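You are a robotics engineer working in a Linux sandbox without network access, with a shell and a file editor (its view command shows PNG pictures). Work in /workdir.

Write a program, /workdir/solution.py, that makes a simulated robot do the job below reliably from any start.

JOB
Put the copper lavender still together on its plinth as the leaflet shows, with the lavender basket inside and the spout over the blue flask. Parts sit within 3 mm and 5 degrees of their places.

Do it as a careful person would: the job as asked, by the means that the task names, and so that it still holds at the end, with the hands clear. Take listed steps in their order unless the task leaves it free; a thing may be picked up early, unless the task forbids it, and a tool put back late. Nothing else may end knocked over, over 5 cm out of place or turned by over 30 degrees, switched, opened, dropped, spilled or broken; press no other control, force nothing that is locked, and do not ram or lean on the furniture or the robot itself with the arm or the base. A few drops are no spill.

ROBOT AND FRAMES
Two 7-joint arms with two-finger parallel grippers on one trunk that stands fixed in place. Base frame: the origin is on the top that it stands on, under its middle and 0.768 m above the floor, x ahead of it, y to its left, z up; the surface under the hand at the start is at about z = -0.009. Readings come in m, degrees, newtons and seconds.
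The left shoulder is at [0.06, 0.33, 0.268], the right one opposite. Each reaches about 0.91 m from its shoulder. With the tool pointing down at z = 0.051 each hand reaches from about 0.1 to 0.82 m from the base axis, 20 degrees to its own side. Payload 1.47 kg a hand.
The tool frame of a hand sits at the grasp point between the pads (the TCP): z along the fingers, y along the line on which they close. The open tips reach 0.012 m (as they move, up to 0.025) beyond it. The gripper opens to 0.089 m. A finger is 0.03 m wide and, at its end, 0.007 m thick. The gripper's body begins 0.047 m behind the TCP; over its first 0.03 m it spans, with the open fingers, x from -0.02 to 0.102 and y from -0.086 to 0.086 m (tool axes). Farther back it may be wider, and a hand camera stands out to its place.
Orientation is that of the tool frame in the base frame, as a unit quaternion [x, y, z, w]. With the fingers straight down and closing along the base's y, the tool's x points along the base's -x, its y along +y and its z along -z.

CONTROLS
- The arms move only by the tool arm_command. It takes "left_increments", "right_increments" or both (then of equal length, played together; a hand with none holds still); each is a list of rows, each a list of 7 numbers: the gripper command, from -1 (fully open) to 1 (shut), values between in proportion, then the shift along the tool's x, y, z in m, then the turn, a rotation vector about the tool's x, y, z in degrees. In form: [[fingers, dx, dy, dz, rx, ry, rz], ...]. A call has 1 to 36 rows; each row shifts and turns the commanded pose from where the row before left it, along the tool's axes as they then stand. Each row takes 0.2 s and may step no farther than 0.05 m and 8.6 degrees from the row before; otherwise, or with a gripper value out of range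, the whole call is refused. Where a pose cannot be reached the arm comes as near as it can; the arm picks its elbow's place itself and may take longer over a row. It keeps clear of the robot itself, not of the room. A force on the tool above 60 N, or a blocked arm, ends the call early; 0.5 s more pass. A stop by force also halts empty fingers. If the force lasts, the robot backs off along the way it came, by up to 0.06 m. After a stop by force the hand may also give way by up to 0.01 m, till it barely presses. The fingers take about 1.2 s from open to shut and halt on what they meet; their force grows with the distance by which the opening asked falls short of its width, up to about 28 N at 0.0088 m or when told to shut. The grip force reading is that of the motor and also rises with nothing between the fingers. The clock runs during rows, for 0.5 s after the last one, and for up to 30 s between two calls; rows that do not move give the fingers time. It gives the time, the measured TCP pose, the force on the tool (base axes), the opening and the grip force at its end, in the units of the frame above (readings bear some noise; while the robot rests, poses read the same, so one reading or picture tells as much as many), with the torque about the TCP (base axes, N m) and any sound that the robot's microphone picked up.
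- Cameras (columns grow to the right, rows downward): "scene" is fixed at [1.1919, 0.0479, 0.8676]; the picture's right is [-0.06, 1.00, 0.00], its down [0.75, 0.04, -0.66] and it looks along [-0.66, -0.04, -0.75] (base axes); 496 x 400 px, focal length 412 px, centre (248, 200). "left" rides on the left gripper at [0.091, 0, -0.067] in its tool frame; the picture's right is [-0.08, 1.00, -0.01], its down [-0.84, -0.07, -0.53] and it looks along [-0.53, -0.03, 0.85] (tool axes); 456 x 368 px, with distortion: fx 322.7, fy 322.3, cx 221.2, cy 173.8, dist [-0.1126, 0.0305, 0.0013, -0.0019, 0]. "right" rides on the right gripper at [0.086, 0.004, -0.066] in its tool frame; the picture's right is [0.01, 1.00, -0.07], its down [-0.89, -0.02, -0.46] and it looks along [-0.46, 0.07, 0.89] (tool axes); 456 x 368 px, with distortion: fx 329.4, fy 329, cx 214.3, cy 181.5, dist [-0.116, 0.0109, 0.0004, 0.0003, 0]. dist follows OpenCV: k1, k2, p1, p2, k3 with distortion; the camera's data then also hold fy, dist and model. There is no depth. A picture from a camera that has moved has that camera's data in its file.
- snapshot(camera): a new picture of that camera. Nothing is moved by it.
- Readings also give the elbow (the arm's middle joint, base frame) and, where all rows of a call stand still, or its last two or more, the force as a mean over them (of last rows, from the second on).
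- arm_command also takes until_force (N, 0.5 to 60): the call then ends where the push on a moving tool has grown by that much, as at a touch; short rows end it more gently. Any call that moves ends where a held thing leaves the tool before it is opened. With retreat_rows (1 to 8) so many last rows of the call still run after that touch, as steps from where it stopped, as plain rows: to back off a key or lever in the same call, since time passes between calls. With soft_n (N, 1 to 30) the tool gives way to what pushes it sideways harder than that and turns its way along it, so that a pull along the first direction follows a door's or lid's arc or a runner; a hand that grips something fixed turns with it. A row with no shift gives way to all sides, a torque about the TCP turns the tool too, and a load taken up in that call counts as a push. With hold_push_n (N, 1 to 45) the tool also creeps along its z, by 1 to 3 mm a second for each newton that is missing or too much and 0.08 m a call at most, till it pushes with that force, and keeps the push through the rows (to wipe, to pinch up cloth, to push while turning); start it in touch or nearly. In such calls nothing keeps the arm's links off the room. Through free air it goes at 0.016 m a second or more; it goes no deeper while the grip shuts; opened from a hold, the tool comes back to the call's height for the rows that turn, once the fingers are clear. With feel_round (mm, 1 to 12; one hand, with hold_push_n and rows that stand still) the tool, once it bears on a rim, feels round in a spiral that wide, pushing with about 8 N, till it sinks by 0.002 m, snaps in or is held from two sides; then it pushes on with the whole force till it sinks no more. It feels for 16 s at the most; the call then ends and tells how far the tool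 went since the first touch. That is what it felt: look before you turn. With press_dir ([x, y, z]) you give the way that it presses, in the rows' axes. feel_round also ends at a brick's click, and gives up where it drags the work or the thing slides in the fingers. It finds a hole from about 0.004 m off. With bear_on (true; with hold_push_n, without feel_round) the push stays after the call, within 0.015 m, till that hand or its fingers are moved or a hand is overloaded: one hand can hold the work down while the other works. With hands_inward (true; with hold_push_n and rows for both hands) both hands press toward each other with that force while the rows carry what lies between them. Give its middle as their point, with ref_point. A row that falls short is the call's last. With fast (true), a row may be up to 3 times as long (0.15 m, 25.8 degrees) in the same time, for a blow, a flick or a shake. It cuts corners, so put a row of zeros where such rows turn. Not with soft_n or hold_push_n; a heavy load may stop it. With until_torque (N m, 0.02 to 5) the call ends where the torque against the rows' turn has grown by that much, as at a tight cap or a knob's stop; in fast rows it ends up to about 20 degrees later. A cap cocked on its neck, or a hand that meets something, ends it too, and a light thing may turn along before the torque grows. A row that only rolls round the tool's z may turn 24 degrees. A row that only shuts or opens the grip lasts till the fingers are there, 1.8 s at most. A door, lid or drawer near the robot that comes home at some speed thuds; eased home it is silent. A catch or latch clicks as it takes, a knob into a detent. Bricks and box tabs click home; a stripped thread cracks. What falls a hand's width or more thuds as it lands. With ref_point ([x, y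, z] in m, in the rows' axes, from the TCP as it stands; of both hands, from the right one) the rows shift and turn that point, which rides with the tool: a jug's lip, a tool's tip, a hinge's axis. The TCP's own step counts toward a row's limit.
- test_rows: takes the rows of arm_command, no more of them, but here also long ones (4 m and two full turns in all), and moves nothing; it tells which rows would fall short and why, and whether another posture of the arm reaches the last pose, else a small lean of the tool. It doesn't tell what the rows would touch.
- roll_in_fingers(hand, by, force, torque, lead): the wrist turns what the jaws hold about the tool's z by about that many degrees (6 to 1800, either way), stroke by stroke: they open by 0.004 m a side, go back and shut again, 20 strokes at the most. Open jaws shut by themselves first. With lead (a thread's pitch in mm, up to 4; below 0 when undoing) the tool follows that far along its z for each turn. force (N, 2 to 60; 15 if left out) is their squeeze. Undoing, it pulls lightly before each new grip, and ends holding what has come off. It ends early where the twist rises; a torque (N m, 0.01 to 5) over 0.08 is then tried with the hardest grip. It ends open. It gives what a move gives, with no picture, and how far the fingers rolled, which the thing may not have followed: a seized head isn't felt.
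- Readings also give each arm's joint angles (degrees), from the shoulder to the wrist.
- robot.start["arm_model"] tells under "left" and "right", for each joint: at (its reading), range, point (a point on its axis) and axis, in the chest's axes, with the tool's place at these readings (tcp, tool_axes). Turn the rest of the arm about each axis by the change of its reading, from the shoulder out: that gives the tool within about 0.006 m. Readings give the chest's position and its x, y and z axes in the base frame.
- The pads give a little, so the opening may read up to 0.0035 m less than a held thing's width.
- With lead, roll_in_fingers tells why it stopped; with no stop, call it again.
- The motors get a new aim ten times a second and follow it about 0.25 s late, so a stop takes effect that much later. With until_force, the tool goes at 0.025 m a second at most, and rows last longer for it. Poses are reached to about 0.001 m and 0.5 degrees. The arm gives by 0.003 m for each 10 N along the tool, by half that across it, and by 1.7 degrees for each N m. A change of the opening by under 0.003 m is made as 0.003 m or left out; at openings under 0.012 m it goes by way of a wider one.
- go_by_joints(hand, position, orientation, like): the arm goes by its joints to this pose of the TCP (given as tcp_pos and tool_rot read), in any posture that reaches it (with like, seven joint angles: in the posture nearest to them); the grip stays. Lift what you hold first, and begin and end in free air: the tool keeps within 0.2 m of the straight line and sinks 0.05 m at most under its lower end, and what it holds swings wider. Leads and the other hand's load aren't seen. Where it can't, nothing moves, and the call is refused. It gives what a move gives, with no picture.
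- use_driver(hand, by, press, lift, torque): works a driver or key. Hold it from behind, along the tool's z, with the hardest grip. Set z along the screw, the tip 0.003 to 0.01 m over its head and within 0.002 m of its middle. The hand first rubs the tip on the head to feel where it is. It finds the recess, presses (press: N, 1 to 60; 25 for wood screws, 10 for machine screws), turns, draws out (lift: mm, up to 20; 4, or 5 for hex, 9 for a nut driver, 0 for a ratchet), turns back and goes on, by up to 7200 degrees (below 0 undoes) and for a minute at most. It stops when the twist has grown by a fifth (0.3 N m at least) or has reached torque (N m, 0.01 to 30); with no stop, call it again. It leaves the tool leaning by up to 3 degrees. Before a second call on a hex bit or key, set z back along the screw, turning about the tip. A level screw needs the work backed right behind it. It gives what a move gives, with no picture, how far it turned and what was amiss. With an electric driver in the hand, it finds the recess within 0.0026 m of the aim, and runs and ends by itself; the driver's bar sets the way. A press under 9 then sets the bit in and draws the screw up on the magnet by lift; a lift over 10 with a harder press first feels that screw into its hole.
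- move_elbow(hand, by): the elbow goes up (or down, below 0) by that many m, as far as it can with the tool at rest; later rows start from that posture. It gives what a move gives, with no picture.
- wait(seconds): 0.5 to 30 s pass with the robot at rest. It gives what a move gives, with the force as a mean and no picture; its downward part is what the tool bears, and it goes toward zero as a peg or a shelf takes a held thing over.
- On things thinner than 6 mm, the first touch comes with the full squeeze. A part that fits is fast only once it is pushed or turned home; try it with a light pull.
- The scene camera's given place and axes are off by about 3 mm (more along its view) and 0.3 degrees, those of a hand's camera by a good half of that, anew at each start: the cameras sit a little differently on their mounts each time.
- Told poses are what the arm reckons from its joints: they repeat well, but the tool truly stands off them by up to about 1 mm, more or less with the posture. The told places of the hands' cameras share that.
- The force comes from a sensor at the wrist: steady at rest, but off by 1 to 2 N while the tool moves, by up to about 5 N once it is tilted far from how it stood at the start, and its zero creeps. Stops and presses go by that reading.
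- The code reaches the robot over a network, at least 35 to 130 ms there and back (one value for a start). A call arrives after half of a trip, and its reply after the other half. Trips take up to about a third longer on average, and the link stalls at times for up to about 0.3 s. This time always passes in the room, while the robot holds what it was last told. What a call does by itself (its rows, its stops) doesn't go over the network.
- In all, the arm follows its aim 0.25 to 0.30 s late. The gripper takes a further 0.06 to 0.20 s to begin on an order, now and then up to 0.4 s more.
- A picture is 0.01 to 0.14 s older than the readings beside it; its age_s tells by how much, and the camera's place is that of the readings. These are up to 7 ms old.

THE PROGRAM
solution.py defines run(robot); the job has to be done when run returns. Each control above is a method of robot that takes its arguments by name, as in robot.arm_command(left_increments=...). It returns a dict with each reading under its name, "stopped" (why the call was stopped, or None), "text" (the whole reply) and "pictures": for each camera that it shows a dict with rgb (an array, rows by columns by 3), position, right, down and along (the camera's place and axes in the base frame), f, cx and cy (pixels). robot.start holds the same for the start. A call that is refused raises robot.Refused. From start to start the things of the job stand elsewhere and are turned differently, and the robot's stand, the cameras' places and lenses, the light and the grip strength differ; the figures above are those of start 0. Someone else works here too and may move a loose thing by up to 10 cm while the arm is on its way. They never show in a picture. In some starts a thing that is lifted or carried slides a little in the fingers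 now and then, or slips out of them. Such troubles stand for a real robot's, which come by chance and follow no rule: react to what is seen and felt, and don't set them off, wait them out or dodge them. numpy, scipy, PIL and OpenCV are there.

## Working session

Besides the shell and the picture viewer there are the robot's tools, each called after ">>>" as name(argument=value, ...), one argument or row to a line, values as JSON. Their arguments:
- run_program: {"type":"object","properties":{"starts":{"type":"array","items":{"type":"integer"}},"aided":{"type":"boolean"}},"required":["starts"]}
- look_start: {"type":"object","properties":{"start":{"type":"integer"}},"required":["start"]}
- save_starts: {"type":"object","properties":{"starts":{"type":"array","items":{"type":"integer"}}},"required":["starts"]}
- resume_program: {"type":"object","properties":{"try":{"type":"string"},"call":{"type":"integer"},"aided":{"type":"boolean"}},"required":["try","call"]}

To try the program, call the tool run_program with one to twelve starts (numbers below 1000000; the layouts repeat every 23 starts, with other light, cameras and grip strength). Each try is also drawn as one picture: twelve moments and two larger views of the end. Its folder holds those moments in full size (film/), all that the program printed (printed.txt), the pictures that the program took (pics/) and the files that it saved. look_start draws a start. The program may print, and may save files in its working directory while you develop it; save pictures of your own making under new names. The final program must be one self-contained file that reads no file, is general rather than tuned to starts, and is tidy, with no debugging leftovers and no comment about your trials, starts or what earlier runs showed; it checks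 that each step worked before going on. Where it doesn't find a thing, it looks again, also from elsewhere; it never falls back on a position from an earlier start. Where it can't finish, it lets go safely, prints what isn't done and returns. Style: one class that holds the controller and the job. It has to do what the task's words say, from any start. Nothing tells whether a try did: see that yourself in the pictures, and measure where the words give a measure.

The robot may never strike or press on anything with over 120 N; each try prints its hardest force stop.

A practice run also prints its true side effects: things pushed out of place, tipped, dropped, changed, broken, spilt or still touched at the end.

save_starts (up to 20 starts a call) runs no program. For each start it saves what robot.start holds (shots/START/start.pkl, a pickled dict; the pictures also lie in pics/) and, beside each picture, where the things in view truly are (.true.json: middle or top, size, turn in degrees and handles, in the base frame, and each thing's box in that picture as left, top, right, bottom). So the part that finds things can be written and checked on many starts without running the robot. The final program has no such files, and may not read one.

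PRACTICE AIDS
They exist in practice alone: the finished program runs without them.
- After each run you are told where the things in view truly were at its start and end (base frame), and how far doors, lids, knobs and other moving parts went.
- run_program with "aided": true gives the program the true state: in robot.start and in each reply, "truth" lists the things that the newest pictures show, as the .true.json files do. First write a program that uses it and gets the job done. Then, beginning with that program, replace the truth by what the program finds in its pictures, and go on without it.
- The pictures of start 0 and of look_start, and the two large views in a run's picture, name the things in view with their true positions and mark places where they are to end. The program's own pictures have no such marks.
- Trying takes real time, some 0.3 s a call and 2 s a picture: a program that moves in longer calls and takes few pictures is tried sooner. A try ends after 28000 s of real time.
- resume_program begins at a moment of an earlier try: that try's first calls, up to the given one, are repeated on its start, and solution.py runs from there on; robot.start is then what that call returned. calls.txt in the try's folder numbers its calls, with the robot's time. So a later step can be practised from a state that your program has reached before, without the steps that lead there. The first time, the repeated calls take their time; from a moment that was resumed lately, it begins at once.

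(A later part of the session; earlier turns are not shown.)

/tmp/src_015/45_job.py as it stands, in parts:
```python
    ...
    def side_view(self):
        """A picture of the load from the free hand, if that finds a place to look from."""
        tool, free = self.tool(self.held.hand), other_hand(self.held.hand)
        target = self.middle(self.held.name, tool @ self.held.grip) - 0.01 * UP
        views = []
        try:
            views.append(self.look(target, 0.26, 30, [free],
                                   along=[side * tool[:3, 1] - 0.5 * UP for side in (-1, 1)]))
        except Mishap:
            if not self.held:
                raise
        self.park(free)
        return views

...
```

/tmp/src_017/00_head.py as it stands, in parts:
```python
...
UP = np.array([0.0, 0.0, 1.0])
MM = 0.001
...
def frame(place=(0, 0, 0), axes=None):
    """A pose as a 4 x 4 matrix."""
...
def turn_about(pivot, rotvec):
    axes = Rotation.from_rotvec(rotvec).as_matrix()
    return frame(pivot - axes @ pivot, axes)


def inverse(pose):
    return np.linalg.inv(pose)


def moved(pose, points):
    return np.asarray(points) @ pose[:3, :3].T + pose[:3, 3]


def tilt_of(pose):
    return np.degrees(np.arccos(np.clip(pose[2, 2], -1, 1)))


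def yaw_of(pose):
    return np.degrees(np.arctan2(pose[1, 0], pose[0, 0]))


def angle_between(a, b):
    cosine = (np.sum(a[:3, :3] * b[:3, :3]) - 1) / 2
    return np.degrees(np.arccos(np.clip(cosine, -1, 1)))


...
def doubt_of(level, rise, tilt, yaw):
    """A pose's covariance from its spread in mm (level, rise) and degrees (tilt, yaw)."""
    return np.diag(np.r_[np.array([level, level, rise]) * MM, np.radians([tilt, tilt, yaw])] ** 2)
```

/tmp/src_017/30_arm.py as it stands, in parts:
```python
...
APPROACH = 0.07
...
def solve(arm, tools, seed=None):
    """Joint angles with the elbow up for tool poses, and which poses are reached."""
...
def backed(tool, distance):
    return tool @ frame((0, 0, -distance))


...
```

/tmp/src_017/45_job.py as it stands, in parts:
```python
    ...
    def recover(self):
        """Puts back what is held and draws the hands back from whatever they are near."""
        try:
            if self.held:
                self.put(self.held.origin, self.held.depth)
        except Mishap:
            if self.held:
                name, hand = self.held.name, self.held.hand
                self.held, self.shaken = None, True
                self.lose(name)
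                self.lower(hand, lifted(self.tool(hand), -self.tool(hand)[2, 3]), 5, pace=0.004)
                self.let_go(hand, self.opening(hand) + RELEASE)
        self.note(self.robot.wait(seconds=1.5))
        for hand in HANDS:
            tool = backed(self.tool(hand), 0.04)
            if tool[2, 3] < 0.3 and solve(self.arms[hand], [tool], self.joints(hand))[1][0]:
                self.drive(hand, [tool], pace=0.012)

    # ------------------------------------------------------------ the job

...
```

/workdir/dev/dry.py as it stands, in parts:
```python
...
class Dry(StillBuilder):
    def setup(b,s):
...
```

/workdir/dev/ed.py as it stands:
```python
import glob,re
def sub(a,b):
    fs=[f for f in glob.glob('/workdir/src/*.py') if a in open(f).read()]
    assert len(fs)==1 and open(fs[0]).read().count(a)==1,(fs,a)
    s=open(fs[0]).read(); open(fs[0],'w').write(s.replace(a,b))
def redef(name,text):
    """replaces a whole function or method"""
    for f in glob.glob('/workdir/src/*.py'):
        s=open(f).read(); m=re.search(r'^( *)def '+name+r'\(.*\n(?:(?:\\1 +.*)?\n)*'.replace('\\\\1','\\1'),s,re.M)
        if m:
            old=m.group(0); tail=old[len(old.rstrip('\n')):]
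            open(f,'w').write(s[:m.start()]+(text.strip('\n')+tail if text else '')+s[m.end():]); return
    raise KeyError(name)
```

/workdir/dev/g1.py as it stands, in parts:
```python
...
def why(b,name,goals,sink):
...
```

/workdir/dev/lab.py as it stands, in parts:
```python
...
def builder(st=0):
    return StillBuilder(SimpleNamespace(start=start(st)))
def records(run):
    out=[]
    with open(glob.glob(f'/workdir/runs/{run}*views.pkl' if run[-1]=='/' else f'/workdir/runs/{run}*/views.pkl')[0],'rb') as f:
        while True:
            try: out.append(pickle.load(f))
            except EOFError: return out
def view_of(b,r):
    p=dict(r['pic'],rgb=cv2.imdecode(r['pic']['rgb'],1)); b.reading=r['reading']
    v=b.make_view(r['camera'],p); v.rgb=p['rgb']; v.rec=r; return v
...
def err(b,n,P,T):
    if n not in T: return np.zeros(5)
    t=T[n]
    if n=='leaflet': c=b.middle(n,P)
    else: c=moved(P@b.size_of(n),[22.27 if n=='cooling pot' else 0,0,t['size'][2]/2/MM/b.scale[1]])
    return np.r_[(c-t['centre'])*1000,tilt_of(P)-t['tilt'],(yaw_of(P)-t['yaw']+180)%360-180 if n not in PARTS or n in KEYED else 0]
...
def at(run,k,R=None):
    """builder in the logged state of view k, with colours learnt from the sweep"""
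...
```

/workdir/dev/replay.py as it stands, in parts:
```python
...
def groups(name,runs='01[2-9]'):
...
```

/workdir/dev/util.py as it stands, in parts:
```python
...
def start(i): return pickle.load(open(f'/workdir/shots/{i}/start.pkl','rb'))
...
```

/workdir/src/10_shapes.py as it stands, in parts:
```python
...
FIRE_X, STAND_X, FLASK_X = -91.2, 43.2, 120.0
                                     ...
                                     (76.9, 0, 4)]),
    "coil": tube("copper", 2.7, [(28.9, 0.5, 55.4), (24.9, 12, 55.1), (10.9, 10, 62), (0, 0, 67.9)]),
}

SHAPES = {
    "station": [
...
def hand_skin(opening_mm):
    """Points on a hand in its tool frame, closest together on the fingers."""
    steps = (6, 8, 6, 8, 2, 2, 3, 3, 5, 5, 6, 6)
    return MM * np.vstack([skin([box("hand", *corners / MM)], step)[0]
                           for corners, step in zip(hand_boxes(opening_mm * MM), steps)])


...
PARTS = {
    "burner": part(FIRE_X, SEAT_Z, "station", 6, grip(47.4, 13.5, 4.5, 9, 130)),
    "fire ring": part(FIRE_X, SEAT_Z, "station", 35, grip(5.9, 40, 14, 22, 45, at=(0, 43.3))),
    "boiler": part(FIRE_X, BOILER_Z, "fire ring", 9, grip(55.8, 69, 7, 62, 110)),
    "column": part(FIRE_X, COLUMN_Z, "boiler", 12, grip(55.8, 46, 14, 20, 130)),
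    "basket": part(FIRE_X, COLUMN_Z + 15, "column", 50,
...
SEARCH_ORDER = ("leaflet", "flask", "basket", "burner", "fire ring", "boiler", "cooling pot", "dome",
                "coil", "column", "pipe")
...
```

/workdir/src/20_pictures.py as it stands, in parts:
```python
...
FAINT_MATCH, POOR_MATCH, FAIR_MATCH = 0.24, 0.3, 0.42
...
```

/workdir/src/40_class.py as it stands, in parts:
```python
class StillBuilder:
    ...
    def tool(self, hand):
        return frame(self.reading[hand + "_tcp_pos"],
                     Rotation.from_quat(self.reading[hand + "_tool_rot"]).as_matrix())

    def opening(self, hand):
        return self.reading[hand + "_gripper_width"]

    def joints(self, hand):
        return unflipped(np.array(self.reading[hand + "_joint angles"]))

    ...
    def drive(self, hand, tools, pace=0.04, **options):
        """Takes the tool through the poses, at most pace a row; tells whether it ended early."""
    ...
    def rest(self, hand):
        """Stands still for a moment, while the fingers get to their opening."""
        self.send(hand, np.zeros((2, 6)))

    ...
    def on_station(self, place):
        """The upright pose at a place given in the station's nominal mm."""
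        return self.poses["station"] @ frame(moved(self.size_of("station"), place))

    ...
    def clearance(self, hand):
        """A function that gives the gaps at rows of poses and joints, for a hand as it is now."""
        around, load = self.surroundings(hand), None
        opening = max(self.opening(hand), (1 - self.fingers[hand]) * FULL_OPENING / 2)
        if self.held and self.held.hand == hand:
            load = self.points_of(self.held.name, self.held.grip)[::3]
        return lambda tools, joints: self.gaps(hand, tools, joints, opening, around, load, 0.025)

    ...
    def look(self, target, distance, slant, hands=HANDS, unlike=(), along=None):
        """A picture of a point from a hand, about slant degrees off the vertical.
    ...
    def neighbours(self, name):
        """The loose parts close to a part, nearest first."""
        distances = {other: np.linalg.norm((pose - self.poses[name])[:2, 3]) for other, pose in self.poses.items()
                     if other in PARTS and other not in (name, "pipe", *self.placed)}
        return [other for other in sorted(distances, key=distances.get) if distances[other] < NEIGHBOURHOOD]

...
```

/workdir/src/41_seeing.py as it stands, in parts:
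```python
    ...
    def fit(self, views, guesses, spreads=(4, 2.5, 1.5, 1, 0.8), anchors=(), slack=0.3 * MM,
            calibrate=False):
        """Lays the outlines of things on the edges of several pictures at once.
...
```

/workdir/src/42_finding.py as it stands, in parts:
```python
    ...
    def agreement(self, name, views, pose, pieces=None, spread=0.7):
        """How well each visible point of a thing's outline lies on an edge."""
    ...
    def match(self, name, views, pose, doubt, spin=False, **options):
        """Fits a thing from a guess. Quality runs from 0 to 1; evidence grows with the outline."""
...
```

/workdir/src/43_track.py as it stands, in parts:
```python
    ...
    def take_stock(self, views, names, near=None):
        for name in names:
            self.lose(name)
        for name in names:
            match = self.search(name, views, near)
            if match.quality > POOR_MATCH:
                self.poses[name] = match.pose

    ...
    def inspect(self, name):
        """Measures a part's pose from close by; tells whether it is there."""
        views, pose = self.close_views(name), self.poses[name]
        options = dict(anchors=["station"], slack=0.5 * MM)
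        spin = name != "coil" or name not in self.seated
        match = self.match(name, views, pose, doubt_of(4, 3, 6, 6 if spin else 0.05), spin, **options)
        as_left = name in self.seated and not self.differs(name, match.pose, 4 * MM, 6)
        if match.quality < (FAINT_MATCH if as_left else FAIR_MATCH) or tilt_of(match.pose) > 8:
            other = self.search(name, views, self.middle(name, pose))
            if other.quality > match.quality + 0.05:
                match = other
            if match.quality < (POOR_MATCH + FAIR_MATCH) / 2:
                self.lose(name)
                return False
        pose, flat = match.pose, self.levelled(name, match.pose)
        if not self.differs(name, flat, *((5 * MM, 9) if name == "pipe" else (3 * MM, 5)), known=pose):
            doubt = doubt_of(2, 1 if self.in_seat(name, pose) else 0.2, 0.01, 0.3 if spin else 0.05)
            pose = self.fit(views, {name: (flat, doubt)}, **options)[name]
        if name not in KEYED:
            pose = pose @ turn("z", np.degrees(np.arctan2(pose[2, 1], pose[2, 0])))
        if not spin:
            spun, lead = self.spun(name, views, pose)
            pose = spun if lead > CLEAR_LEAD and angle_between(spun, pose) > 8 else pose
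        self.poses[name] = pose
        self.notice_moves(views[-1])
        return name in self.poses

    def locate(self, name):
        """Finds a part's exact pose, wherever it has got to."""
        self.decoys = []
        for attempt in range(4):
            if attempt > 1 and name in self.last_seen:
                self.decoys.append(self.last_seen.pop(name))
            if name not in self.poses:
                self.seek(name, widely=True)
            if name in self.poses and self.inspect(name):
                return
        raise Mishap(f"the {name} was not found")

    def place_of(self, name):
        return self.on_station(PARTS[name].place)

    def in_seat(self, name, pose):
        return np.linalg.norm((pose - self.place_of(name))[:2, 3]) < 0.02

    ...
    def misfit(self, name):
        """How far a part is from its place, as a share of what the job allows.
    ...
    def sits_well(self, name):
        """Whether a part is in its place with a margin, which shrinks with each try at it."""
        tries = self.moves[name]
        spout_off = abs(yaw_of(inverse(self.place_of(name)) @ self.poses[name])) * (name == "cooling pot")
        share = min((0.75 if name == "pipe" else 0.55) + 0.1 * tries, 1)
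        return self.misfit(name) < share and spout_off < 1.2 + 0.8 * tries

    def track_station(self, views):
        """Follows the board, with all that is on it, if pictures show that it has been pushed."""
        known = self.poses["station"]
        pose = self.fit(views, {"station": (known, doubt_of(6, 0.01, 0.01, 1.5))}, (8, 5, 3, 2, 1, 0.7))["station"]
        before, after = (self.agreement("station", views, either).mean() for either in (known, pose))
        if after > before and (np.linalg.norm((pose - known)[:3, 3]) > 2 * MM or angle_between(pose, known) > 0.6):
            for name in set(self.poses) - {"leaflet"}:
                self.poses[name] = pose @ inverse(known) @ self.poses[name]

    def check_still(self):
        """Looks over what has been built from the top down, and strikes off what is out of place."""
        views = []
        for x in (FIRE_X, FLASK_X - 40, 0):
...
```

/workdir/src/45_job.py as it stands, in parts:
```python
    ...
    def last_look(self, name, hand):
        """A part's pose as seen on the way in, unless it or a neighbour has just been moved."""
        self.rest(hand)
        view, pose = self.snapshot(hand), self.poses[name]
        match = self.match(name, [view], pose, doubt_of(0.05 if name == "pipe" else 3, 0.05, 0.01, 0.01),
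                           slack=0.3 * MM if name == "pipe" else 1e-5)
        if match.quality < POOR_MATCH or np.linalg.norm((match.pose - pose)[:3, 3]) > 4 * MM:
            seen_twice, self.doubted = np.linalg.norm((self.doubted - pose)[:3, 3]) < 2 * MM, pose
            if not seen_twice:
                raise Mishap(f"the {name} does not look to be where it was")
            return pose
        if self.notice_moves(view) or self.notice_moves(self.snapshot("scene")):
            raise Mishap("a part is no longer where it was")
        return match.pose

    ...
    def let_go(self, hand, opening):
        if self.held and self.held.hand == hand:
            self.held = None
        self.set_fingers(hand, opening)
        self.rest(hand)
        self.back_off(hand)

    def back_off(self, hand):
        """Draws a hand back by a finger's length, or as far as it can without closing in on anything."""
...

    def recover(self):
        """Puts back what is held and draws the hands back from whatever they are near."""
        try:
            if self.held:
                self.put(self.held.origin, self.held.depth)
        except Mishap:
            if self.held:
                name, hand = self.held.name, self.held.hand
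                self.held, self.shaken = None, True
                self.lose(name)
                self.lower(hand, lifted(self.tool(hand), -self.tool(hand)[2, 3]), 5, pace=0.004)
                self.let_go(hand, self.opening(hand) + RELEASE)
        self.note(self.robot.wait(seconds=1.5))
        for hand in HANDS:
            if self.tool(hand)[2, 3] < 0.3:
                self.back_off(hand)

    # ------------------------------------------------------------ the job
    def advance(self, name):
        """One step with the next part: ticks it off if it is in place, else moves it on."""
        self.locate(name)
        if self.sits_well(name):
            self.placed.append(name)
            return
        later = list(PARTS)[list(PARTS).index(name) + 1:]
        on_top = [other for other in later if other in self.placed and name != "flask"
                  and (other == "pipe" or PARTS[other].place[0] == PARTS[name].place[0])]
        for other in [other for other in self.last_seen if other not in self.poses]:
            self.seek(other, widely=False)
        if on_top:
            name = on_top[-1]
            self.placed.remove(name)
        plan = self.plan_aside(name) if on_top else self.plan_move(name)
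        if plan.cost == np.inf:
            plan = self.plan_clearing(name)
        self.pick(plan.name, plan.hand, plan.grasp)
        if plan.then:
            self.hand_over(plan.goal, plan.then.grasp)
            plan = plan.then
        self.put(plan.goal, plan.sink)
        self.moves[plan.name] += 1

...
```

```bash
cd /workdir/dev; cat > e1.py <<'E'
from ed import *
sub("""        self.rest(hand)
        self.back_off(hand)
""","""        self.rest(hand)
        self.drive(hand, [backed(self.tool(hand), 0.05)], pace=0.012)
""")
redef("back_off",'')
sub("""            if self.tool(hand)[2, 3] < 0.3:
                self.back_off(hand)
""","""            tool = backed(self.tool(hand), 0.04)
            joints, (reached,) = solve(self.arms[hand], [tool], self.joints(hand))
            if tool[2, 3] < 0.3 and reached and self.clearance(hand)([tool], joints)[0] > 0:
                self.drive(hand, [tool], pace=0.012)
""")
sub("""(0, 0, 67.9)]),
}
""","""(0, 0, 67.9)]),
}
PAST_THE_CUP = (-0.3, -0.13, -1)
""")
sub("""        self.locate(name)
        if self.sits_well(name):
            self.placed.append(name)
            return
""","""        strayed = name not in self.poses
        self.locate(name)
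        if self.sits_well(name):
            self.placed.append(name)
            return
        if name in self.seated and self.misfit(name) > 1:
            self.track_station(self.overview())
        for other in self.neighbours(name) if strayed else ():
            if other in self.poses:
                self.inspect(other)
""")
sub("""        views = []
        for x in (FIRE_X, FLASK_X - 40, 0):
            views.append(self.look(self.on_station((x, 0, 110))[:3, 3], 0.3, 50, unlike=views))
        self.track_station(views)
""","""        views = self.overview()
        self.track_station(views)
""")
sub("""    def track_station(""","""    def overview(self):
        \"\"\"Pictures of the plinth and the still from three sides.\"\"\"
        views = []
        for x in (FIRE_X, FLASK_X - 40, 0):
            views.append(self.look(self.on_station((x, 0, 110))[:3, 3], 0.3, 50, unlike=views))
        return views

    def track_station(""")
E
python3 e1.py; sed -n '/def advance/,/def build/p' ../src/45_job.py; cat > t2.py <<'E'
from lab import *
for d in sorted(glob.glob('/workdir/runs/01[457]*/views.pkl')):
    run=d.split('/')[-2]; R=records(run+'/')
    ks=[k for k in range(2,len(R)) if all(r['tag']=='check_still:' for r in R[k-2:k+1])]
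    for k in ks[:1]+ks[1:][-1:]:
        b,_=at(run,k,R); V=[view_of(b,r) for r in R[k-2:k+1]]; P0=dict(b.poses); out=[]
        for sh in ((0,0,0),(7,0,0.5),(0,-8,1),(-12,10,-2)):
            D=frame(np.r_[sh[:2],0]*MM)@turn_about(P0['station'][:3,3],UP*np.radians(sh[2]))
            b.poses={n:D@p for n,p in P0.items()}
            P=b.fit(V,{"station":(b.poses['station'],doubt_of(6,0.01,0.01,1.5))},(8,5,3,2,1,0.7))["station"]
            out.append(np.r_[(P-P0['station'])[:2,3]*1000,yaw_of(P)-yaw_of(P0['station'])].round(1))
        print(run,k,*out)
E
OMP_NUM_THREADS=1 python3 t2.py & OMP_NUM_THREADS=1 python3 replay.py coil; wait
```

```text
    def advance(self, name):
        """One step with the next part: ticks it off if it is in place, else moves it on."""
        strayed = name not in self.poses
        self.locate(name)
        if self.sits_well(name):
            self.placed.append(name)
            return
        if name in self.seated and self.misfit(name) > 1:
            self.track_station(self.overview())
        for other in self.neighbours(name) if strayed else ():
            if other in self.poses:
                self.inspect(other)
        later = list(PARTS)[list(PARTS).index(name) + 1:]
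        on_top = [other for other in later if other in self.placed and name != "flask"
                  and (other == "pipe" or PARTS[other].place[0] == PARTS[name].place[0])]
        for other in [other for other in self.last_seen if other not in self.poses]:
            self.seek(other, widely=False)
        if on_top:
            name = on_top[-1]
            self.placed.remove(name)
        plan = self.plan_aside(name) if on_top else self.plan_move(name)
        if plan.cost == np.inf:
            plan = self.plan_clearing(name)
        self.pick(plan.name, plan.hand, plan.grasp)
        if plan.then:
            self.hand_over(plan.goal, plan.then.grasp)
            plan = plan.then
        self.put(plan.goal, plan.sink)
        self.moves[plan.name] += 1

    def build(self):
014_start24 111 [-0.2 -0.1  0.1] [-0.2 -0.1  0.1] [-0.1 -0.1  0.1] [-0.2 -0.1  0.1]
014_start27 118 [-0.   0.4  0. ] [-0.1  0.4  0. ] [0.  0.5 0. ] [0.  0.4 0. ]
014_start39 130 [ 0.4 -0.2 -0. ] [ 0.5 -0.2 -0. ] [ 0.4 -0.1 -0. ] [ 0.4 -0.3 -0. ]
014_start54 114 [-0.2  1.2  0.1] [-0.3  1.1  0.1] [-0.2  1.3  0.1] [-0.3  1.1  0.1]
014_start57 113 [ 0.  -0.7  0. ] [-0.  -0.7 -0. ] [-0.  -0.7 -0. ] [-0.  -0.8  0. ]
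014_start6 109 [ 0.4 -0.2  0.1] [ 0.3 -0.2  0.1] [ 0.4 -0.1  0.1] [ 0.4 -0.1  0.1]
014_start60 112 [ 1.   0.5 -0.1] [ 1.   0.6 -0.1] [ 1.   0.5 -0.1] [ 0.9  0.5 -0.1]
015_start10 54 [ 0.1  0.3 -0. ] [ 0.1  0.4 -0. ] [ 0.1  0.4 -0. ] [ 0.1  0.3 -0. ]
015_start10 305 [ 0.2 -0.4  0.1] [ 0.2 -0.4  0.1] [ 0.3 -0.3  0.1] [ 0.2 -0.4  0.1]
015_start18 39 [ 0. -0. -0.] [-0. -0. -0.] [-0. -0. -0.] [ 0. -0. -0.]
015_start18 148 [-0.2  0.2 -0. ] [-0.2  0.3 -0. ] [-0.2  0.3 -0. ] [-0.2  0.3 -0. ]
015_start19 55 [ 0.6  0.  -0. ] [ 0.5  0.  -0. ] [ 0.6  0.  -0. ] [ 0.6  0.  -0. ]
015_start19 202 [-0.   0.2  0.1] [-0.   0.2  0.1] [0.  0.3 0.1] [-0.2  0.3  0.1]
015_start20 31 [ 0.1 -0.1 -0. ] [ 0.1 -0.1 -0. ] [ 0.1 -0.1 -0. ] [ 0.  -0.1 -0. ]
015_start20 161 [-0.  -0.6 -0.1] [-0.1 -0.5 -0.1] [-0.1 -0.6 -0.1] [-0.  -0.8 -0.1]
015_start22 63 [ 0.2 -0.6 -0. ] [ 0.2 -0.6 -0. ] [ 0.2 -0.6 -0. ] [ 0.2 -0.6 -0. ]
015_start22 89 [-0.  -0.2 -0. ] [-0.  -0.1 -0. ] [-0.  -0.2 -0. ] [-0.  -0.2 -0.1]
015_start7 71 [0.1 0.1 0. ] [0.1 0.1 0. ] [0.1 0.2 0. ] [0.2 0.1 0. ]
015_start7 151 [0.2 0.1 0.1] [0.  0.  0.1] [0.2 0.2 0.1] [0.1 0.  0.1]
017_start22 80 [-0.1 -0.4 -0. ] [-0.1 -0.3 -0. ] [-0.2 -0.3 -0. ] [-0.2 -0.4 -0. ]
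017_start22 125 [ 0.4 -0.7 -0. ] [ 0.4 -0.6 -0. ] [ 0.3 -0.7 -0. ] [ 0.3 -0.7 -0. ]
017_start26 109 [-0.5 -0.3  0.1] [-0.6 -0.3  0.1] [-0.5 -0.2  0.1] [-0.5 -0.3  0.1]
017_start30 134 [ 0.1  0.  -0. ] [ 0.1  0.  -0. ] [ 0.1  0.1 -0. ] [ 0.2  0.  -0. ]
017_start33 107 [0.2 0.2 0.1] [0.2 0.2 0.1] [0.3 0.3 0.1] [0.2 0.2 0.1]
017_start34 47 [ 0.2 -0.7 -0.1] [ 0.1 -0.7 -0.1] [ 0.2 -0.7 -0.1] [ 0.2 -0.8 -0.1]
017_start34 100 [ 0.  -0.3 -0.1] [ 0.  -0.3 -0.1] [-0.  -0.3 -0.1] [ 0.  -0.4 -0.1]
017_start35 107 [ 0.2 -0.2 -0. ] [ 0.2 -0.2 -0. ] [ 0.2 -0.1 -0. ] [ 0.2 -0.1 -0. ]
017_start38 107 [-0.2 -0.   0. ] [-0.2 -0.   0.1] [-0.1  0.1  0. ] [-0.2 -0.1  0. ]
017_start42 47 [ 0.4 -0.  -0. ] [ 0.3 -0.  -0. ] [ 0.4 -0.  -0. ] [ 0.4  0.  -0. ]
017_start42 137 [-0.1 -0.1  0.1] [-0.2 -0.1  0.1] [-0.1 -0.   0.1] [-0.2 -0.1  0.1]
017_start9 155 [ 0. -0.  0.] [-0. -0.  0.] [0. 0. 0.] [-0.1  0.   0. ]
012_start0 105 [-0.28  0.31 -0.17  0.    2.18] tilt 0 0.37 1
012_start1 84 [0.82 0.55 0.4  0.   5.63] tilt 0 0.55 1
012_start1 91 [ 0.5  -0.24 -0.6   0.   -5.84] tilt 0 0.38 1
012_start14 97 [-0.07 -0.22  1.7   0.01  1.49] tilt 0 0.34 1
012_start15 104 [-1.01  0.51  0.24  0.01 -6.41] tilt 0 0.39 1
012_start8 93 [ 0.55  0.53  1.01  0.   -3.  ] tilt 0 0.49 1
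012_start8 100 [-0.25 -0.31  0.01  0.01 -2.06] tilt 0 0.37 1
012_start8 118 [ 0.56  0.69  0.24  0.   -2.08] tilt 0 0.29 1
012_start8 123 LOST 0.29 22
012_start8 149 LOST 0.16 21
012_start8 154 [ -10.15  375.6  -132.38   89.07  -79.9 ] tilt 0 0.68 20
012_start8 163 LOST 0.27 19
012_start8 182 LOST 0.39 22
012_start8 192 LOST 0.35 22
012_start8 195 LOST 0.32 22
012_start8 200 LOST 0.31 22
012_start8 204 LOST 0.26 22
012_start8 208 LOST 0.3 22
012_start8 213 [ 0.24  0.42 -0.16  0.   -0.18] tilt 0 0.37 21
012_start8 231 LOST 0.34 22
013_start13 95 [-0.98 -0.35  1.29  0.01 -0.23] tilt 0 0.39 1
013_start17 97 [-0.31 -0.45  0.58  0.   -1.23] tilt 0 0.41 1
013_start2 92 [0.27 0.06 0.08 0.   0.65] tilt 0 0.41 1
013_start21 99 [-0.62 -0.45  0.17  0.    0.57] tilt 0 0.4 1
013_start3 103 [-0.7   0.48  0.52  0.01  0.26] tilt 0 0.4 1
013_start5 104 [-0.16 -0.19  0.26  0.01  0.85] tilt 0 0.39 1
014_start24 96 [ 0.43 -0.13  0.25  0.01  0.24] tilt 0 0.42 1
014_start27 103 [ 0.21 -0.55  0.82  0.01  0.56] tilt 0 0.36 1
014_start39 108 [ 0.15 -0.97  0.42  0.01  0.61] tilt 0 0.38 1
014_start39 115 [ 0.57 -0.27  0.6   0.01 -0.04] tilt 0 0.38 1
014_start54 99 [0.27 0.73 0.46 0.01 0.8 ] tilt 0 0.41 1
014_start57 98 [-0.68 -0.51  0.23  0.    3.15] tilt 0 0.38 1
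014_start6 94 [ 0.13 -0.99  0.4   0.01  0.37] tilt 0 0.34 1
014_start60 97 [ 0.66 -0.35  1.19  0.    1.86] tilt 0 0.41 1
014_start9 102 [-0.09  0.79  1.15  0.   -2.38] tilt 0 0.52 1
014_start9 109 [-0.33  0.35  1.05  0.    1.66] tilt 0 0.4 1
015_start10 233 [ 0.16 -0.6   0.71  0.    0.96] tilt 0 0.41 1
015_start18 115 [0.01 0.53 0.35 0.   2.39] tilt 0 0.51 1
015_start18 122 [ 0.32 -0.27  1.22  0.01  2.12] tilt 0 0.41 1
015_start19 161 [-0.63  0.37  0.33  0.01  2.08] tilt 0 0.37 1
015_start20 152 [-0.08 -0.31  1.58  0.    1.46] tilt 0 0.39 1
015_start7 125 [-0.87  0.18  0.66  0.    0.63] tilt 0 0.35 1
017_start22 110 [ 0.09 -0.64  0.4   0.   -1.41] tilt 0 0.37 1
017_start26 94 [ 0.78  0.27  0.77  0.   -0.83] tilt 0 0.42 1
017_start30 86 [ 1.84  0.42  0.74  0.01 -6.48] tilt 0 0.48 1
017_start30 97 [ 1.64  0.33  0.77  0.01 -2.29] tilt 0 0.34 1
017_start33 92 [-0.03 -0.49  1.31  0.01 -1.48] tilt 0 0.41 1
017_start35 92 [-0.24 -0.39 -0.27  0.    1.6 ] tilt 0 0.41 1
017_start38 92 [-0.45 -0.22  0.14  0.   -3.52] tilt 0 0.41 1
017_start42 115 [-0.37 -0.63 -0.43  0.01 -1.49] tilt 0 0.39 1
017_start42 122 [ 0.02 -0.47 -0.31  0.   -2.63] tilt 0 0.38 1
017_start9 133 [ 0.07 -0.21  1.18  0.01 -0.65] tilt 0 0.41 1
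017_start9 140 [ 0.22  0.18  1.13  0.   -1.23] tilt 0 0.38 1
74 median abs [0.43 0.42 0.68 0.   0.92 0.43] rms [1.24 1.18 1.36 1.05 2.19 0.46] minq [0.29 0.34 0.34 0.34 0.35]
```

```bash
cd /workdir/dev; cat > e1.py <<'E'
from ed import *
sub("""        if name in self.seated and self.misfit(name) > 1:
            self.track_station(self.overview())
        for other in self.neighbours(name) if strayed else ():
            if other in self.poses:
                self.inspect(other)
        later =""","""        if name in self.seated and self.misfit(name) > 1 and self.track_station(self.overview()):
            return
        for other in self.neighbours(name) if strayed else ():
            if other in self.poses:
                self.inspect(other)
        if name in self.poses:
            self.move_on(name)

    def move_on(self, name):
        \"\"\"Makes the next move with a part, or else with one that is on top of it or in the way.\"\"\"
        later =""")
redef("track_station",'''
    def track_station(self, views):
        """Follows the board, with all that is on it, if it has been pushed; tells whether it has."""
        known = self.poses["station"]
        pose = self.fit(views, {"station": (known, doubt_of(6, 0.01, 0.01, 1.5))}, (8, 5, 3, 2, 1, 0.7))["station"]
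        before, after = (self.agreement("station", views, either).mean() for either in (known, pose))
        pushed = after > before and (np.linalg.norm((pose - known)[:3, 3]) > 2 * MM
                                     or angle_between(pose, known) > 0.6)
        for name in set(self.poses) - {"leaflet"} if pushed else ():
            self.poses[name] = pose @ inverse(known) @ self.poses[name]
        return pushed
''')
sub("""            if match.quality < (POOR_MATCH + FAIR_MATCH) / 2:
""","""            if match.quality < POOR_MATCH + (0 if self.in_seat(name, match.pose) else 0.06):
""")
sub("""            if name in self.poses and self.inspect(name):
                return
""","""            self.poses.setdefault(name, self.place_of(name))
            if self.inspect(name):
                return
""")
E
python3 e1.py; cat > t3.py <<'E'
"""quality of absent parts at their place, in close views of the part below"""
from replay import *
for below,name in (('cooling pot','coil'),('column','basket'),('burner','fire ring'),('boiler','column'),('basket','dome'),('fire ring','boiler')):
    Q=[]
    for run,e,b,V,T in groups(below,'017'):
        if below in b.seated and name not in b.seated:
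            m=b.match(name,V,b.place_of(name),doubt_of(4,3,6,6),True,anchors=['station'],slack=0.5*MM); Q.append(m.quality)
    print(name,np.sort(Q)[-6:])
E
OMP_NUM_THREADS=1 python3 t3.py & (OMP_NUM_THREADS=1 python3 replay.py "cooling pot" '01[3-7]' | grep -v start34;  OMP_NUM_THREADS=1 python3 replay.py pipe '017'); wait
```

```text
coil [0.08 0.08 0.09 0.09 0.09 0.1 ]
basket [0. 0. 0. 0. 0. 0.]
fire ring [0.02 0.02 0.02 0.02 0.03 0.05]
column [0.12 0.12 0.13 0.13 0.15 0.17]
dome [0.07 0.07 0.08 0.08 0.09 0.09]
boiler [0.04 0.05 0.06 0.06 0.06 0.08]
014_start27 85 [ 0.16 -0.25  2.01  0.   -0.16] tilt 0 0.72 1
014_start60 74 [-1.14 -0.33  2.04  0.   -0.25] tilt 0 0.67 1
014_start60 79 [-0.93  0.23  2.16  0.    0.32] tilt 0 0.69 19
017_start26 76 [-0.06  1.93  0.92  0.   -0.13] tilt 0 0.65 1
017_start30 81 [2.39 0.42 0.27 0.01 0.03] tilt 0 0.65 1
017_start43 83 [-1.94  0.24  0.51  0.37 -0.11] tilt 16 0.6 18
017_start43 99 [-2.    0.2   0.69  0.45 -0.56] tilt 16 0.6 19
85 median abs [0.6  0.69 0.99 0.   0.31 0.63] rms [0.92 2.01 1.14 0.13 0.48 0.64] minq [0.5  0.51 0.52 0.53 0.54]
017_start30 100 [ -0.5   -5.93   2.19  22.92 178.95] tilt 0 0.59 23
017_start30 114 LOST 0.33 23
19 median abs [0.45 0.36 0.74 0.2  0.4  0.58] rms [0.54 1.43 0.96 2.12 2.11 0.58] minq [0.5  0.51 0.51 0.52 0.53]
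```

```bash
cd /workdir/dev; cat > e1.py <<'E'
from ed import *
sub("""            if other.quality > match.quality + 0.05:
""","""            if other.quality > match.quality + 0.05 * np.sign(tilt_of(other.pose) - tilt_of(match.pose) + 8):
""")
E
python3 e1.py; cat > sv.py <<'E'
"""sv.py RUNS [redo]: errors of the survey's poses (as logged, or redone)"""
from lab import *
for d in sorted(glob.glob(f'/workdir/runs/{sys.argv[1]}*/views.pkl')):
    run=d.split('/')[-2]; R=records(run+'/'); k=next(k for k,r in enumerate(R) if r['tag'].startswith('inspect') or r['tag'].startswith('seek'))
    b,_=at(run,k,R)
    if len(sys.argv)>2:
        b.take_stock([view_of(b,r) for r in R[:k] if r['tag']=='sweep:'],SEARCH_ORDER)
    out=[]
    for n in SEARCH_ORDER:
        if n not in b.poses: out.append(n+' missing'); continue
        x=err(b,n,b.poses[n],R[k]['truth'])
        if np.abs(x[:3]).max()>(25 if n=='leaflet' else 6) or (n!='leaflet' and (abs(x[3])>6 or (abs(x[4])>10 and n!='coil'))): out.append(f"{n} {x.round(0)} t{R[k]['truth'][n]['tilt']}")
    if out or len(sys.argv)>2: print(run,out)
E
OMP_NUM_THREADS=1 python3 sv.py '01[3457]' & (OMP_NUM_THREADS=1 python3 sv.py 017_start30 redo; OMP_NUM_THREADS=1 python3 sv.py 017_start43 redo;  OMP_NUM_THREADS=1 python3 replay.py pipe '017_start30'); wait
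```

```text
013_start13 ['cooling pot [ -3. -14.   1.   1.  37.] t0']
013_start17 ['leaflet [30. -6.  7. 30. -0.] t0']
013_start2 ['pipe [ 6.  4. -1.  3.  1.] t0']
013_start21 ['pipe [-0. -8.  2.  8.  1.] t0']
014_start27 ['column missing']
014_start39 ['cooling pot missing']
017_start30 ['pipe [ -0.  -1.   1.  23. 180.] t0']
017_start43 ['cooling pot [  2.   7.   4. 150. -20.] t17']
017_start9 ['pipe [ 3. -1. -1.  7.  2.] t0']
017_start30 []
017_start43 []
017_start30 100 [ 2.01  0.34  0.78  0.15 -0.13] tilt 0 0.59 23
017_start30 114 LOST 0.33 23
3 median abs [0.57 0.15 0.78 1.   0.41 0.59] rms [1.24 0.22 0.7  0.83 0.35 0.64] minq [0.58 0.59 0.74]
```

```bash
cd /workdir/dev; (OMP_NUM_THREADS=1 timeout 560 python3 dry.py layouts 0 12 > /tmp/d1.txt 2>&1 &  OMP_NUM_THREADS=1 timeout 560 python3 dry.py layouts 12 23 > /tmp/d2.txt 2>&1; wait); cat /tmp/d1.txt /tmp/d2.txt | cut -c1-200; cd ..; python3 dev/build.py hooks
```

```text
Traceback (most recent call last):
  File "/workdir/dev/dry.py", line 87, in <module>
    if n in b.poses: b.do(n)
                     ~~~~^^^
  File "/workdir/dev/dry.py", line 54, in do
    try: b.advance(n)
         ~~~~~~~~~^^^
  File "<string>", line 2008, in advance
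  File "<string>", line 1741, in locate
  File "/workdir/dev/dry.py", line 27, in inspect
    V=b.close_views(n); d=[np.linalg.norm(v.pose[:3,3]-b.middle(n,b.poses[n])) for v in V]
  File "<string>", line 1683, in close_views
  File "<string>", line 1517, in spun
  File "<string>", line 1514, in score
  File "<string>", line 1500, in agreement
  File "<string>", line 1299, in seen_outline
AttributeError: 'types.SimpleNamespace' object has no attribute 'focal'
Traceback (most recent call last):
  File "/workdir/dev/dry.py", line 87, in <module>
    if n in b.poses: b.do(n)
                     ~~~~^^^
  File "/workdir/dev/dry.py", line 54, in do
    try: b.advance(n)
         ~~~~~~~~~^^^
  File "<string>", line 2008, in advance
  File "<string>", line 1741, in locate
  File "/workdir/dev/dry.py", line 27, in inspect
    V=b.close_views(n); d=[np.linalg.norm(v.pose[:3,3]-b.middle(n,b.poses[n])) for v in V]
  File "<string>", line 1683, in close_views
  File "<string>", line 1517, in spun
  File "<string>", line 1514, in score
  File "<string>", line 1500, in agreement
  File "<string>", line 1299, in seen_outline
AttributeError: 'types.SimpleNamespace' object has no attribute 'focal'
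2158 lines
```

```bash
cd /workdir/dev; sed -n 1,34p dry.py
```

```text
"""planning-only dry runs: python3 dry.py layouts|lying|shuffle from to"""
from lab import *
class Dry(StillBuilder):
    def setup(b,s):
        T={NAMES[k]:t for k,t in truth(s).items() if k in NAMES}
        b.reading=dict(b.reading); b.reading['stopped']=None; b.notes=[]; b.rows=0
        for h in HANDS: b.mounts[h]=inverse(b.tool(h))@b.make_view(h,b.reading['pictures'][h]).told
        b.poses={n:tpose(t) for n,t in T.items()}
        b.scale=np.array([T['station']['size'][0]/.316,T['station']['size'][2]/.0896])
        for n in PARTS:
            if n in b.poses and n!='pipe': b.poses[n][:3,3]=b.ground(b.in_station([b.poses[n][:3,3]]))[0]
        b.poses['pipe']=b.on_station(PIPE_REST)
        for h in HANDS: b.jump(h,parking(h))
        return b
    def jump(b,h,t):
        b.reading[h+'_tcp_pos']=t[:3,3].copy(); b.reading[h+'_tool_rot']=Rotation.from_matrix(t[:3,:3]).as_quat()
        b.reading[h+'_joint angles']=solve(b.arms[h],[t])[0][0]
    def travel(b,h,t):
        r=b.route(h,t); b.rows+=len(r)
        if not len(r): b.notes.append(f'NOROUTE:{h}{np.int32(b.tool(h)[:3,3]*1000)}>{np.int32(t[:3,3]*1000)}')
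        b.jump(h,t); b.rest(h)
    def rest(b,h): b.reading[h+'_gripper_width']=b.held.width if b.held and b.held.hand==h else (1-b.fingers[h])*FULL_OPENING/2
    def go_by_joints(b,*a): pass
    def snapshot(b,h): return SimpleNamespace(pose=b.tool(h)@b.mounts[h])
    def match(b,n,v,p,*a,**k): return SimpleNamespace(pose=p)
    def inspect(b,n):
        V=b.close_views(n); d=[np.linalg.norm(v.pose[:3,3]-b.middle(n,b.poses[n])) for v in V]
        if min(d)>0.26: b.notes.append(f'FAR:{n}{np.round(d,2)}')
        p=b.poses[n]
        if n not in KEYED: b.poses[n]=p@turn("z", np.degrees(np.arctan2(p[2, 1], p[2, 0])))
        return True
    def pick(b,n,h,g):
        b.park(other_hand(h)); b.set_fingers(h,g.wide); p=b.poses[n]; b.travel(h,backed(p@g.tool,APPROACH)); b.set_fingers(h,0)
        b.held=SimpleNamespace(name=n,hand=h,width=g.width,grip=inverse(g.tool)); b.rest(h); b.jump(h,p@g.tool); w=b.way_out(h); b.jump(h,w[-1]); b.notes+=["back:"+n]*(len(w)>1)
```

```bash
cd /workdir/dev; sed -i 's/^    def inspect(b,n):/    def spun(b,n,v,p): return p,9\n    def inspect(b,n):/' dry.py; (OMP_NUM_THREADS=1 timeout 560 python3 dry.py layouts 0 12 > /tmp/d1.txt 2>&1 &  OMP_NUM_THREADS=1 timeout 560 python3 dry.py layouts 12 23 > /tmp/d2.txt 2>&1; wait); cat /tmp/d1.txt /tmp/d2.txt | cut -c1-200
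```

```text
0 [] 966 24s
1 [] 1045 27s
2 [] 1013 FAR:cooling pot[0.32 0.32 0.32] 36s
3 [] 987 back:cooling pot 30s
4 [] 1012 aside:cooling pot/0 35s
5 [] 1087 back:column back:cooling pot aside:cooling pot/0 45s
6 [] 928 28s
7 [] 937 24s
8 [] 927 29s
9 [] 1127 FAR:column[0.32 0.32] column:inf aside:cooling pot/0 FAR:column[0.32 0.32] back:column back:dome 40s
10 [] 1073 30s
11 [] 1037 FAR:flask[0.32 0.32] 21s
12 [] 1105 17s
13 [] 974 back:cooling pot 18s
14 [] 976 20s
15 [] 970 22s
16 [] 1024 back:column cooling pot:inf MISHAP no way was found to take hold of the cooling pot FAIL:cooling pot 29s
17 [] 1113 23s
18 [] 959 20s
19 [] 976 31s
20 [] 1089 20s
21 [] 1197 back:cooling pot aside:cooling pot/0 58s
22 [] 1039 22s
```

```bash
cd /workdir/dev; sed -n 68,120p ../src/10_shapes.py; cat > t1.py <<'E'
from lab import *
for d in sorted(glob.glob(f'/workdir/runs/01[2-7]*/views.pkl')):
  run=d.split('/')[-2]; R=records(run+'/'); b=builder(0)
  for k,r in enumerate(R[:-2]):
    if r['tag'].startswith('pick:') and r['camera']!='scene':
        b.reading=r['reading']; h=r['camera']; T=backed(b.tool(h),-APPROACH); w=round(b.opening(h)*1000)
        pts=moved(T,hand_skin(w)); G=np.hypot(pts[:,0]-0.06,np.abs(pts[:,1])-0.33)-0.07; i=G.argmin()
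        if G.min()<0.03: print(run,k,r['tag'],h,round(G.min()*1000,1),hand_skin(w)[i]*1000,round(pts[i,2]*1000),R[k+2]['tag'])
E
OMP_NUM_THREADS=1 python3 t1.py; cat g1.py
```

```text
SHAPES = {
    "station": [
        BOARD, PLINTH,
        seat(FIRE_X, 25.1, 27.4, DECK_Z, 22.6),
        seat(FIRE_X, 48.0, 50.8, DECK_Z, 23.4),
        seat(FLASK_X, 20.5, 22.7, DECK_Z, 22.6),
        seat(STAND_X, 37.8, 40.9, STAND_Z, 89.5),
        lathe("wood", [(0, DECK_Z), (26.6, DECK_Z), (14.3, 25), (14.3, 72), (40.9, 78.3),
                       (40.9, STAND_Z), (0, STAND_Z)], (STAND_X, 0), "contour"),
        sleeve("wood", 7.3, 12.1, 0, 66.9, at=PEGS[0]),
        sleeve("wood", 7.3, 12.1, 0, 14.6, at=PEGS[1])],
    "leaflet": [box("paper", (-210, 0, 0), (210, 2, 299))],
    "burner": [
        lathe("brass", [(0, 0), (23.9, 0), (23.9, 18.1), (6.8, 21.1), (6.8, 29.1), (0, 29.1)]),
        sleeve("paper", 0, 3.1, 29.1, 34.2, lines="contour")],
    "fire ring": [sleeve("iron", 43.1, 46.1, 0, 51.8, lines="contour")],
    "boiler": [
        lathe("copper", [(0, 0), (41, 0), (41, 7),
                         *curve((46.8, 7), (51.8, 17), (53.3, 29), (49.2, 42), (39.8, 53), (28.2, 60.5)),
                         (28.2, 77.1), (25.5, 77.1), (25.5, 57.8), (49, 30), (36, 3), (0, 3)])],
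    "column": [
        lathe("copper", [(0, 0), (22.8, 0), (22.8, 10.3), (27.4, 10.3), (27.4, 55), (28.3, 60),
                         (28.3, 64), (25.6, 64), (23.6, 59), (23.6, 12.5), (0, 12.5)])],
    "basket": [
        sleeve("lavender", 0, 22.55, 0, 31.5, lines="contour"),
        lathe("brass", [(0, 31.5), (2.5, 31.5), (2.5, 46.5), (6.3, 49.5), (6.3, 62.9), (5, 65.4),
                        (0, 65.4)], lines="contour")],
    "dome": [
        lathe("copper", [(0, 0), (22.7, 0), (22.7, 11.5),
                         *curve((29, 11.5), (34.2, 20), (36, 29), (31.2, 40), (19.1, 51), (10.9, 60)),
                         (11, 76.7), (8.5, 76.7), (5.8, 73.4), (5.8, 64), (0, 64)])],
    "flask": [
        lathe("blue", [(0, 0), (18.9, 0), (18.9, 27.5), (11.2, 37.4), (12, 47.4), (8.2, 47.4),
                       (8.2, 20), (0, 20)], lines="contour")],
    "cooling pot": [
        lathe("copper", [(0, 0), (36.2, 0), (36.2, 62), (37.4, 68), (37.4, 71.6), (34.5, 71.6),
                         (34.1, 2.3), (0, 2.3)]),
        POINTERS["cooling pot"]],
    "coil": [
        sleeve("copper", 26.9, 31.5, 0, 46, lines="flanks"),
        tube("copper", 2.7, helix(28.9, 320, 47, 55.4)),
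        tube("copper", 2.7, [(0, 0, 67.9), (0, 0, 98)]),
        lathe("brass", [(0, 95.8), (10.9, 100.8), (10.9, 115.5), (8.4, 115.5), (5.8, 112),
                        (5.8, 100.2), (0, 100.2)]),
        POINTERS["coil"]],
    "pipe": [
        tube("copper", PIPE_RADIUS, [(-PIPE_HALF, 0, 52),
                             *curve((-PIPE_HALF, 0, 70), (-66.4, 0, 82), (-61.2, 0, 90.4), (-49, 0, 96)),
                             *curve((55, 0, 75.1), (63.9, 0, 68), (67.7, 0, 55), (PIPE_HALF, 0, 30)),
                             (PIPE_HALF, 0, 0)])],
}


013_start5 45 pick:column left 18.1 [-15.5   47.    15.43] 61 see_held:column
014_start9 50 pick:column left 14.3 [-15.5   37.    17.34] 57 see_held:column
017_start9 53 pick:column left 6.3 [-15.5   43.5   17.63] 57 inspect:column
017_start9 57 pick:column right 2.4 [-15.5   43.5   17.63] 60 inspect:column
017_start9 61 pick:column left 1.7 [-15.5   43.5   17.63] 59 inspect:column
017_start9 65 pick:column right 1.6 [-15.5   43.5   17.63] 60 inspect:column
017_start9 69 pick:column left 1.3 [-15.5   43.5   17.63] 59 inspect:column
017_start9 73 pick:column left 3.0 [ 15.5  -44.    17.34] 65 inspect:column
017_start9 77 pick:column right 14.2 [-15.5   36.5   17.63] 57 see_held:column
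from lab import *
import sys
def why(b,name,goals,sink):
    grasps=list(b.grasps_of(name)); offsets=np.array([g.tool for g in grasps]); picks=b.poses[name]@offsets
    for hand in HANDS:
        c1=b.reach_cost(hand,picks); c2=b.reach_cost(hand,lifted(picks,.03)); c3=b.reach_cost(hand,backed(picks,APPROACH))
        ok=np.isfinite(c1+c2+c3); print(hand,len(picks),'reach',np.isfinite(c1).sum(),np.isfinite(c1+c2).sum(),ok.sum())
        ar=b.surroundings(hand,without=name,alone=True); out=[]
        for i in np.flatnonzero(np.isfinite(c1)):
            tools=np.array([picks[i],backed(picks[i],.03),backed(picks[i],APPROACH)]); J=solve(b.arms[hand],tools)[0]
            pts=hand_skin(round(grasps[i].wide/MM))@tools[:,:3,:3].transpose(0,2,1)+tools[:,None,:3,3]
            L=arm_balls(b.arms[hand],J); lg=ar.tree.query(L[...,:3])[0]-L[...,3]
            g=np.array([ar.tree.query(pts,distance_upper_bound=.04)[0].min(),pts[...,2].min()-b.table_height(),ball_gap(pts[:,::5],ar.balls).min()/2,lg[:,:4].min()+.03,lg[:,4:].min()/2,(ball_gap(L[...,:3],ar.balls)-L[...,3])[:,8:].min()/2])*1000
            out.append((g.min(),ok[i],picks[i][:3,2].round(2),picks[i][:3,0].round(2),g.round(0),J[0].round(0)))
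        for o in sorted(out,key=lambda o:-o[0])[:6]: print('  ',*o)
if __name__=='__main__':
    b,R=at('013_start9',41)
    for n,p in b.poses.items(): print(n,(p[:3,3]*1000).round(),round(tilt_of(p)),round(yaw_of(p)))
    why(b,'column',None,0); why(b,'cooling pot',None,0)
    b,R=at('013_start11',65)
    for n,p in b.poses.items(): print(n,(p[:3,3]*1000).round(),round(tilt_of(p)),round(yaw_of(p)),p[:3,2])
    print(R[65]['truth']['flask'],b.table_height())
    why(b,'flask',None,0)
```

```bash
cd /workdir/dev; grep "cooling pot" ../runs/014_start39/log.txt | head -5 | cut -c1-170; cat > t1.py <<'E'
from dry import *
from g1 import why
for s in (16,39):
    b=Dry(SimpleNamespace(start=start(s))).setup(s)
    print(b.poses['cooling pot'][:3,3]*1000,yaw_of(b.poses['cooling pot']),b.poses['station'][:3,3],yaw_of(b.poses['station']))
    for n in list(PARTS)[:7]: b.poses[n]=b.place_of(n)
    why(b,'cooling pot',None,0)
E
tail -22 dry.py | head -5; OMP_NUM_THREADS=1 python3 t1.py
```

```text
[116s v15 cpu90.7] survey: err [ 0.  -0.7  1. ] tilt 0.1/0 dyaw -0.2 scale [103.   99.7] missing ['cooling pot']
[543s v80 cpu36.5] seek:cooling pot err [-1.3 -0.9  0.2] tilt 0.4/0 dyaw 1.5 at [  17 -129    6] tilt 0.4 q 0.81/71
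[600s v83 cpu4.5] inspect:cooling pot err [-0.9 -0.7  0.5] tilt 0.0/0 dyaw -0.2 at [  18 -130    6] tilt 0.0 q 0.69/1
[600s v83 cpu1.8] choose_grasp:cooling pot goals 1 cost inf
[600s v83 cpu2.4] choose_grasp:cooling pot goals 96 cost 16.6 left lean 50 w 74.7 grip [41.3 -0.  37.7]
if __name__=='__main__':
    mode=sys.argv[1]
    for s in range(int(sys.argv[2]),int(sys.argv[3])):
        t0=time.time(); rng=np.random.default_rng(s)
        if mode=='lying':
[  19.52 -129.39    5.  ] -126.0 [0.38 0.13 0.01] 48.00000000000001
left 411 reach 357 357 334
   5.676652535287485 True [-0.92  0.35 -0.17] [-0.16  0.06  0.98] [15. 27.  6. 55. 11. 23.] [  62.   56.   10.   87.   44.  101. -148.]
   4.2113025672956 True [-0.93  0.1  -0.34] [-0.34  0.04  0.94] [31. 43.  4. 54. 13. 28.] [  59.   41.   11.  108.   52.   82. -149.]
   4.014350073685239 True [-0.98  0.1  -0.17] [-0.17  0.02  0.98] [16. 27.  4. 54.  4. 40.] [  57.   48.   11.  103.   54.   90. -151.]
   3.969121268855902 True [-0.86  0.09 -0.5 ] [-0.5   0.05  0.87] [37. 48.  4. 55. 25. 19.] [  62.   34.   10.  113.   50.   74. -146.]
   3.6563653515202175 True [-0.76  0.08 -0.64] [ 0.64 -0.07 -0.77] [ 4.  8.  4. 56. 39. 10.] [ 66.  28.  10. 117.  46.  66.  38.]
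   3.4043157871281524 True [-0.76  0.08 -0.64] [-0.64  0.07  0.77] [37. 48.  3. 56. 39. 10.] [  66.   28.   10.  117.   46.   66. -142.]
right 411 reach 71 67 67
   -0.23881476157992798 True [ 0.76  0.12 -0.64] [-0.63 -0.1  -0.77] [ 39.   8.  -0. 284.  74.  41.] [142.  -3.  -2. 161. -40.  66. -18.]
   -0.4250491534987799 True [-0.76 -0.12 -0.64] [-0.63 -0.1   0.77] [ 37.  48.  -0. 252.  37.  31.] [  60.   -5.    2.  163.   42.   65. -161.]
   -1.7290779366596343 True [ 0.47 -0.18 -0.87] [-0.81  0.31 -0.5 ] [ 39.  51.  -2. 283.  81.   8.] [121. -13.  -1. 163. -23.  57. -23.]
   -3.490921822614727 True [-0.39 -0.31 -0.87] [-0.67 -0.55  0.5 ] [ 39.  51.  -3. 265.  68.  23.] [  81.  -15.    1.  164.   25.   56. -155.]
   -3.8826542228482754 True [-0.29 -0.4  -0.87] [-0.51 -0.7   0.5 ] [ 39.  51.  -4. 268.  74.  11.] [  85.  -11.    1.  160.   18.   58. -161.]
   -4.2487086569936645 True [ 0.47 -0.18 -0.87] [ 0.81 -0.31  0.5 ] [ 39.  51.  -4. 283.  81.   8.] [121. -13.  -1. 163. -23.  57. 157.]
[  19.52 -129.39    5.  ] -126.0 [0.38 0.13 0.01] 48.00000000000001
left 411 reach 357 357 334
   5.794553209822167 True [-0.92  0.35 -0.17] [-0.16  0.06  0.98] [15. 27.  6. 55. 11. 23.] [  62.   56.   10.   87.   44.  101. -148.]
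   4.2113025672956 True [-0.93  0.1  -0.34] [-0.34  0.04  0.94] [31. 43.  4. 55. 13. 28.] [  59.   41.   11.  108.   52.   82. -149.]
   4.014350073685239 True [-0.98  0.1  -0.17] [-0.17  0.02  0.98] [16. 27.  4. 55.  4. 40.] [  57.   48.   11.  103.   54.   90. -151.]
   3.969121268855902 True [-0.86  0.09 -0.5 ] [-0.5   0.05  0.87] [37. 48.  4. 55. 25. 19.] [  62.   34.   10.  113.   50.   74. -146.]
   3.6563653515202175 True [-0.76  0.08 -0.64] [ 0.64 -0.07 -0.77] [ 4.  8.  4. 57. 39. 10.] [ 66.  28.  10. 117.  46.  66.  38.]
   3.4043157871281524 True [-0.76  0.08 -0.64] [-0.64  0.07  0.77] [37. 48.  3. 57. 39. 10.] [  66.   28.   10.  117.   47.   66. -142.]
right 411 reach 71 67 67
   -0.23881476157992798 True [ 0.76  0.12 -0.64] [-0.63 -0.1  -0.77] [ 39.   8.  -0. 284.  74.  41.] [142.  -3.  -2. 161. -40.  66. -18.]
   -0.4250491534987799 True [-0.76 -0.12 -0.64] [-0.63 -0.1   0.77] [ 37.  48.  -0. 252.  37.  31.] [  60.   -5.    2.  163.   42.   65. -161.]
   -1.7290779366596343 True [ 0.47 -0.18 -0.87] [-0.81  0.31 -0.5 ] [ 39.  51.  -2. 283.  81.   8.] [121. -13.  -1. 163. -23.  57. -23.]
   -3.490921822614727 True [-0.39 -0.31 -0.87] [-0.67 -0.55  0.5 ] [ 39.  51.  -3. 265.  68.  23.] [  81.  -15.    1.  164.   25.   56. -155.]
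   -3.8826542228482754 True [-0.29 -0.4  -0.87] [-0.51 -0.7   0.5 ] [ 39.  51.  -4. 268.  74.  11.] [  85.  -11.    1.  160.   18.   58. -161.]
   -4.2487086569936645 True [ 0.47 -0.18 -0.87] [ 0.81 -0.31  0.5 ] [ 39.  51.  -4. 283.  81.   8.] [121. -13.  -1. 163. -23.  57. 157.]
```

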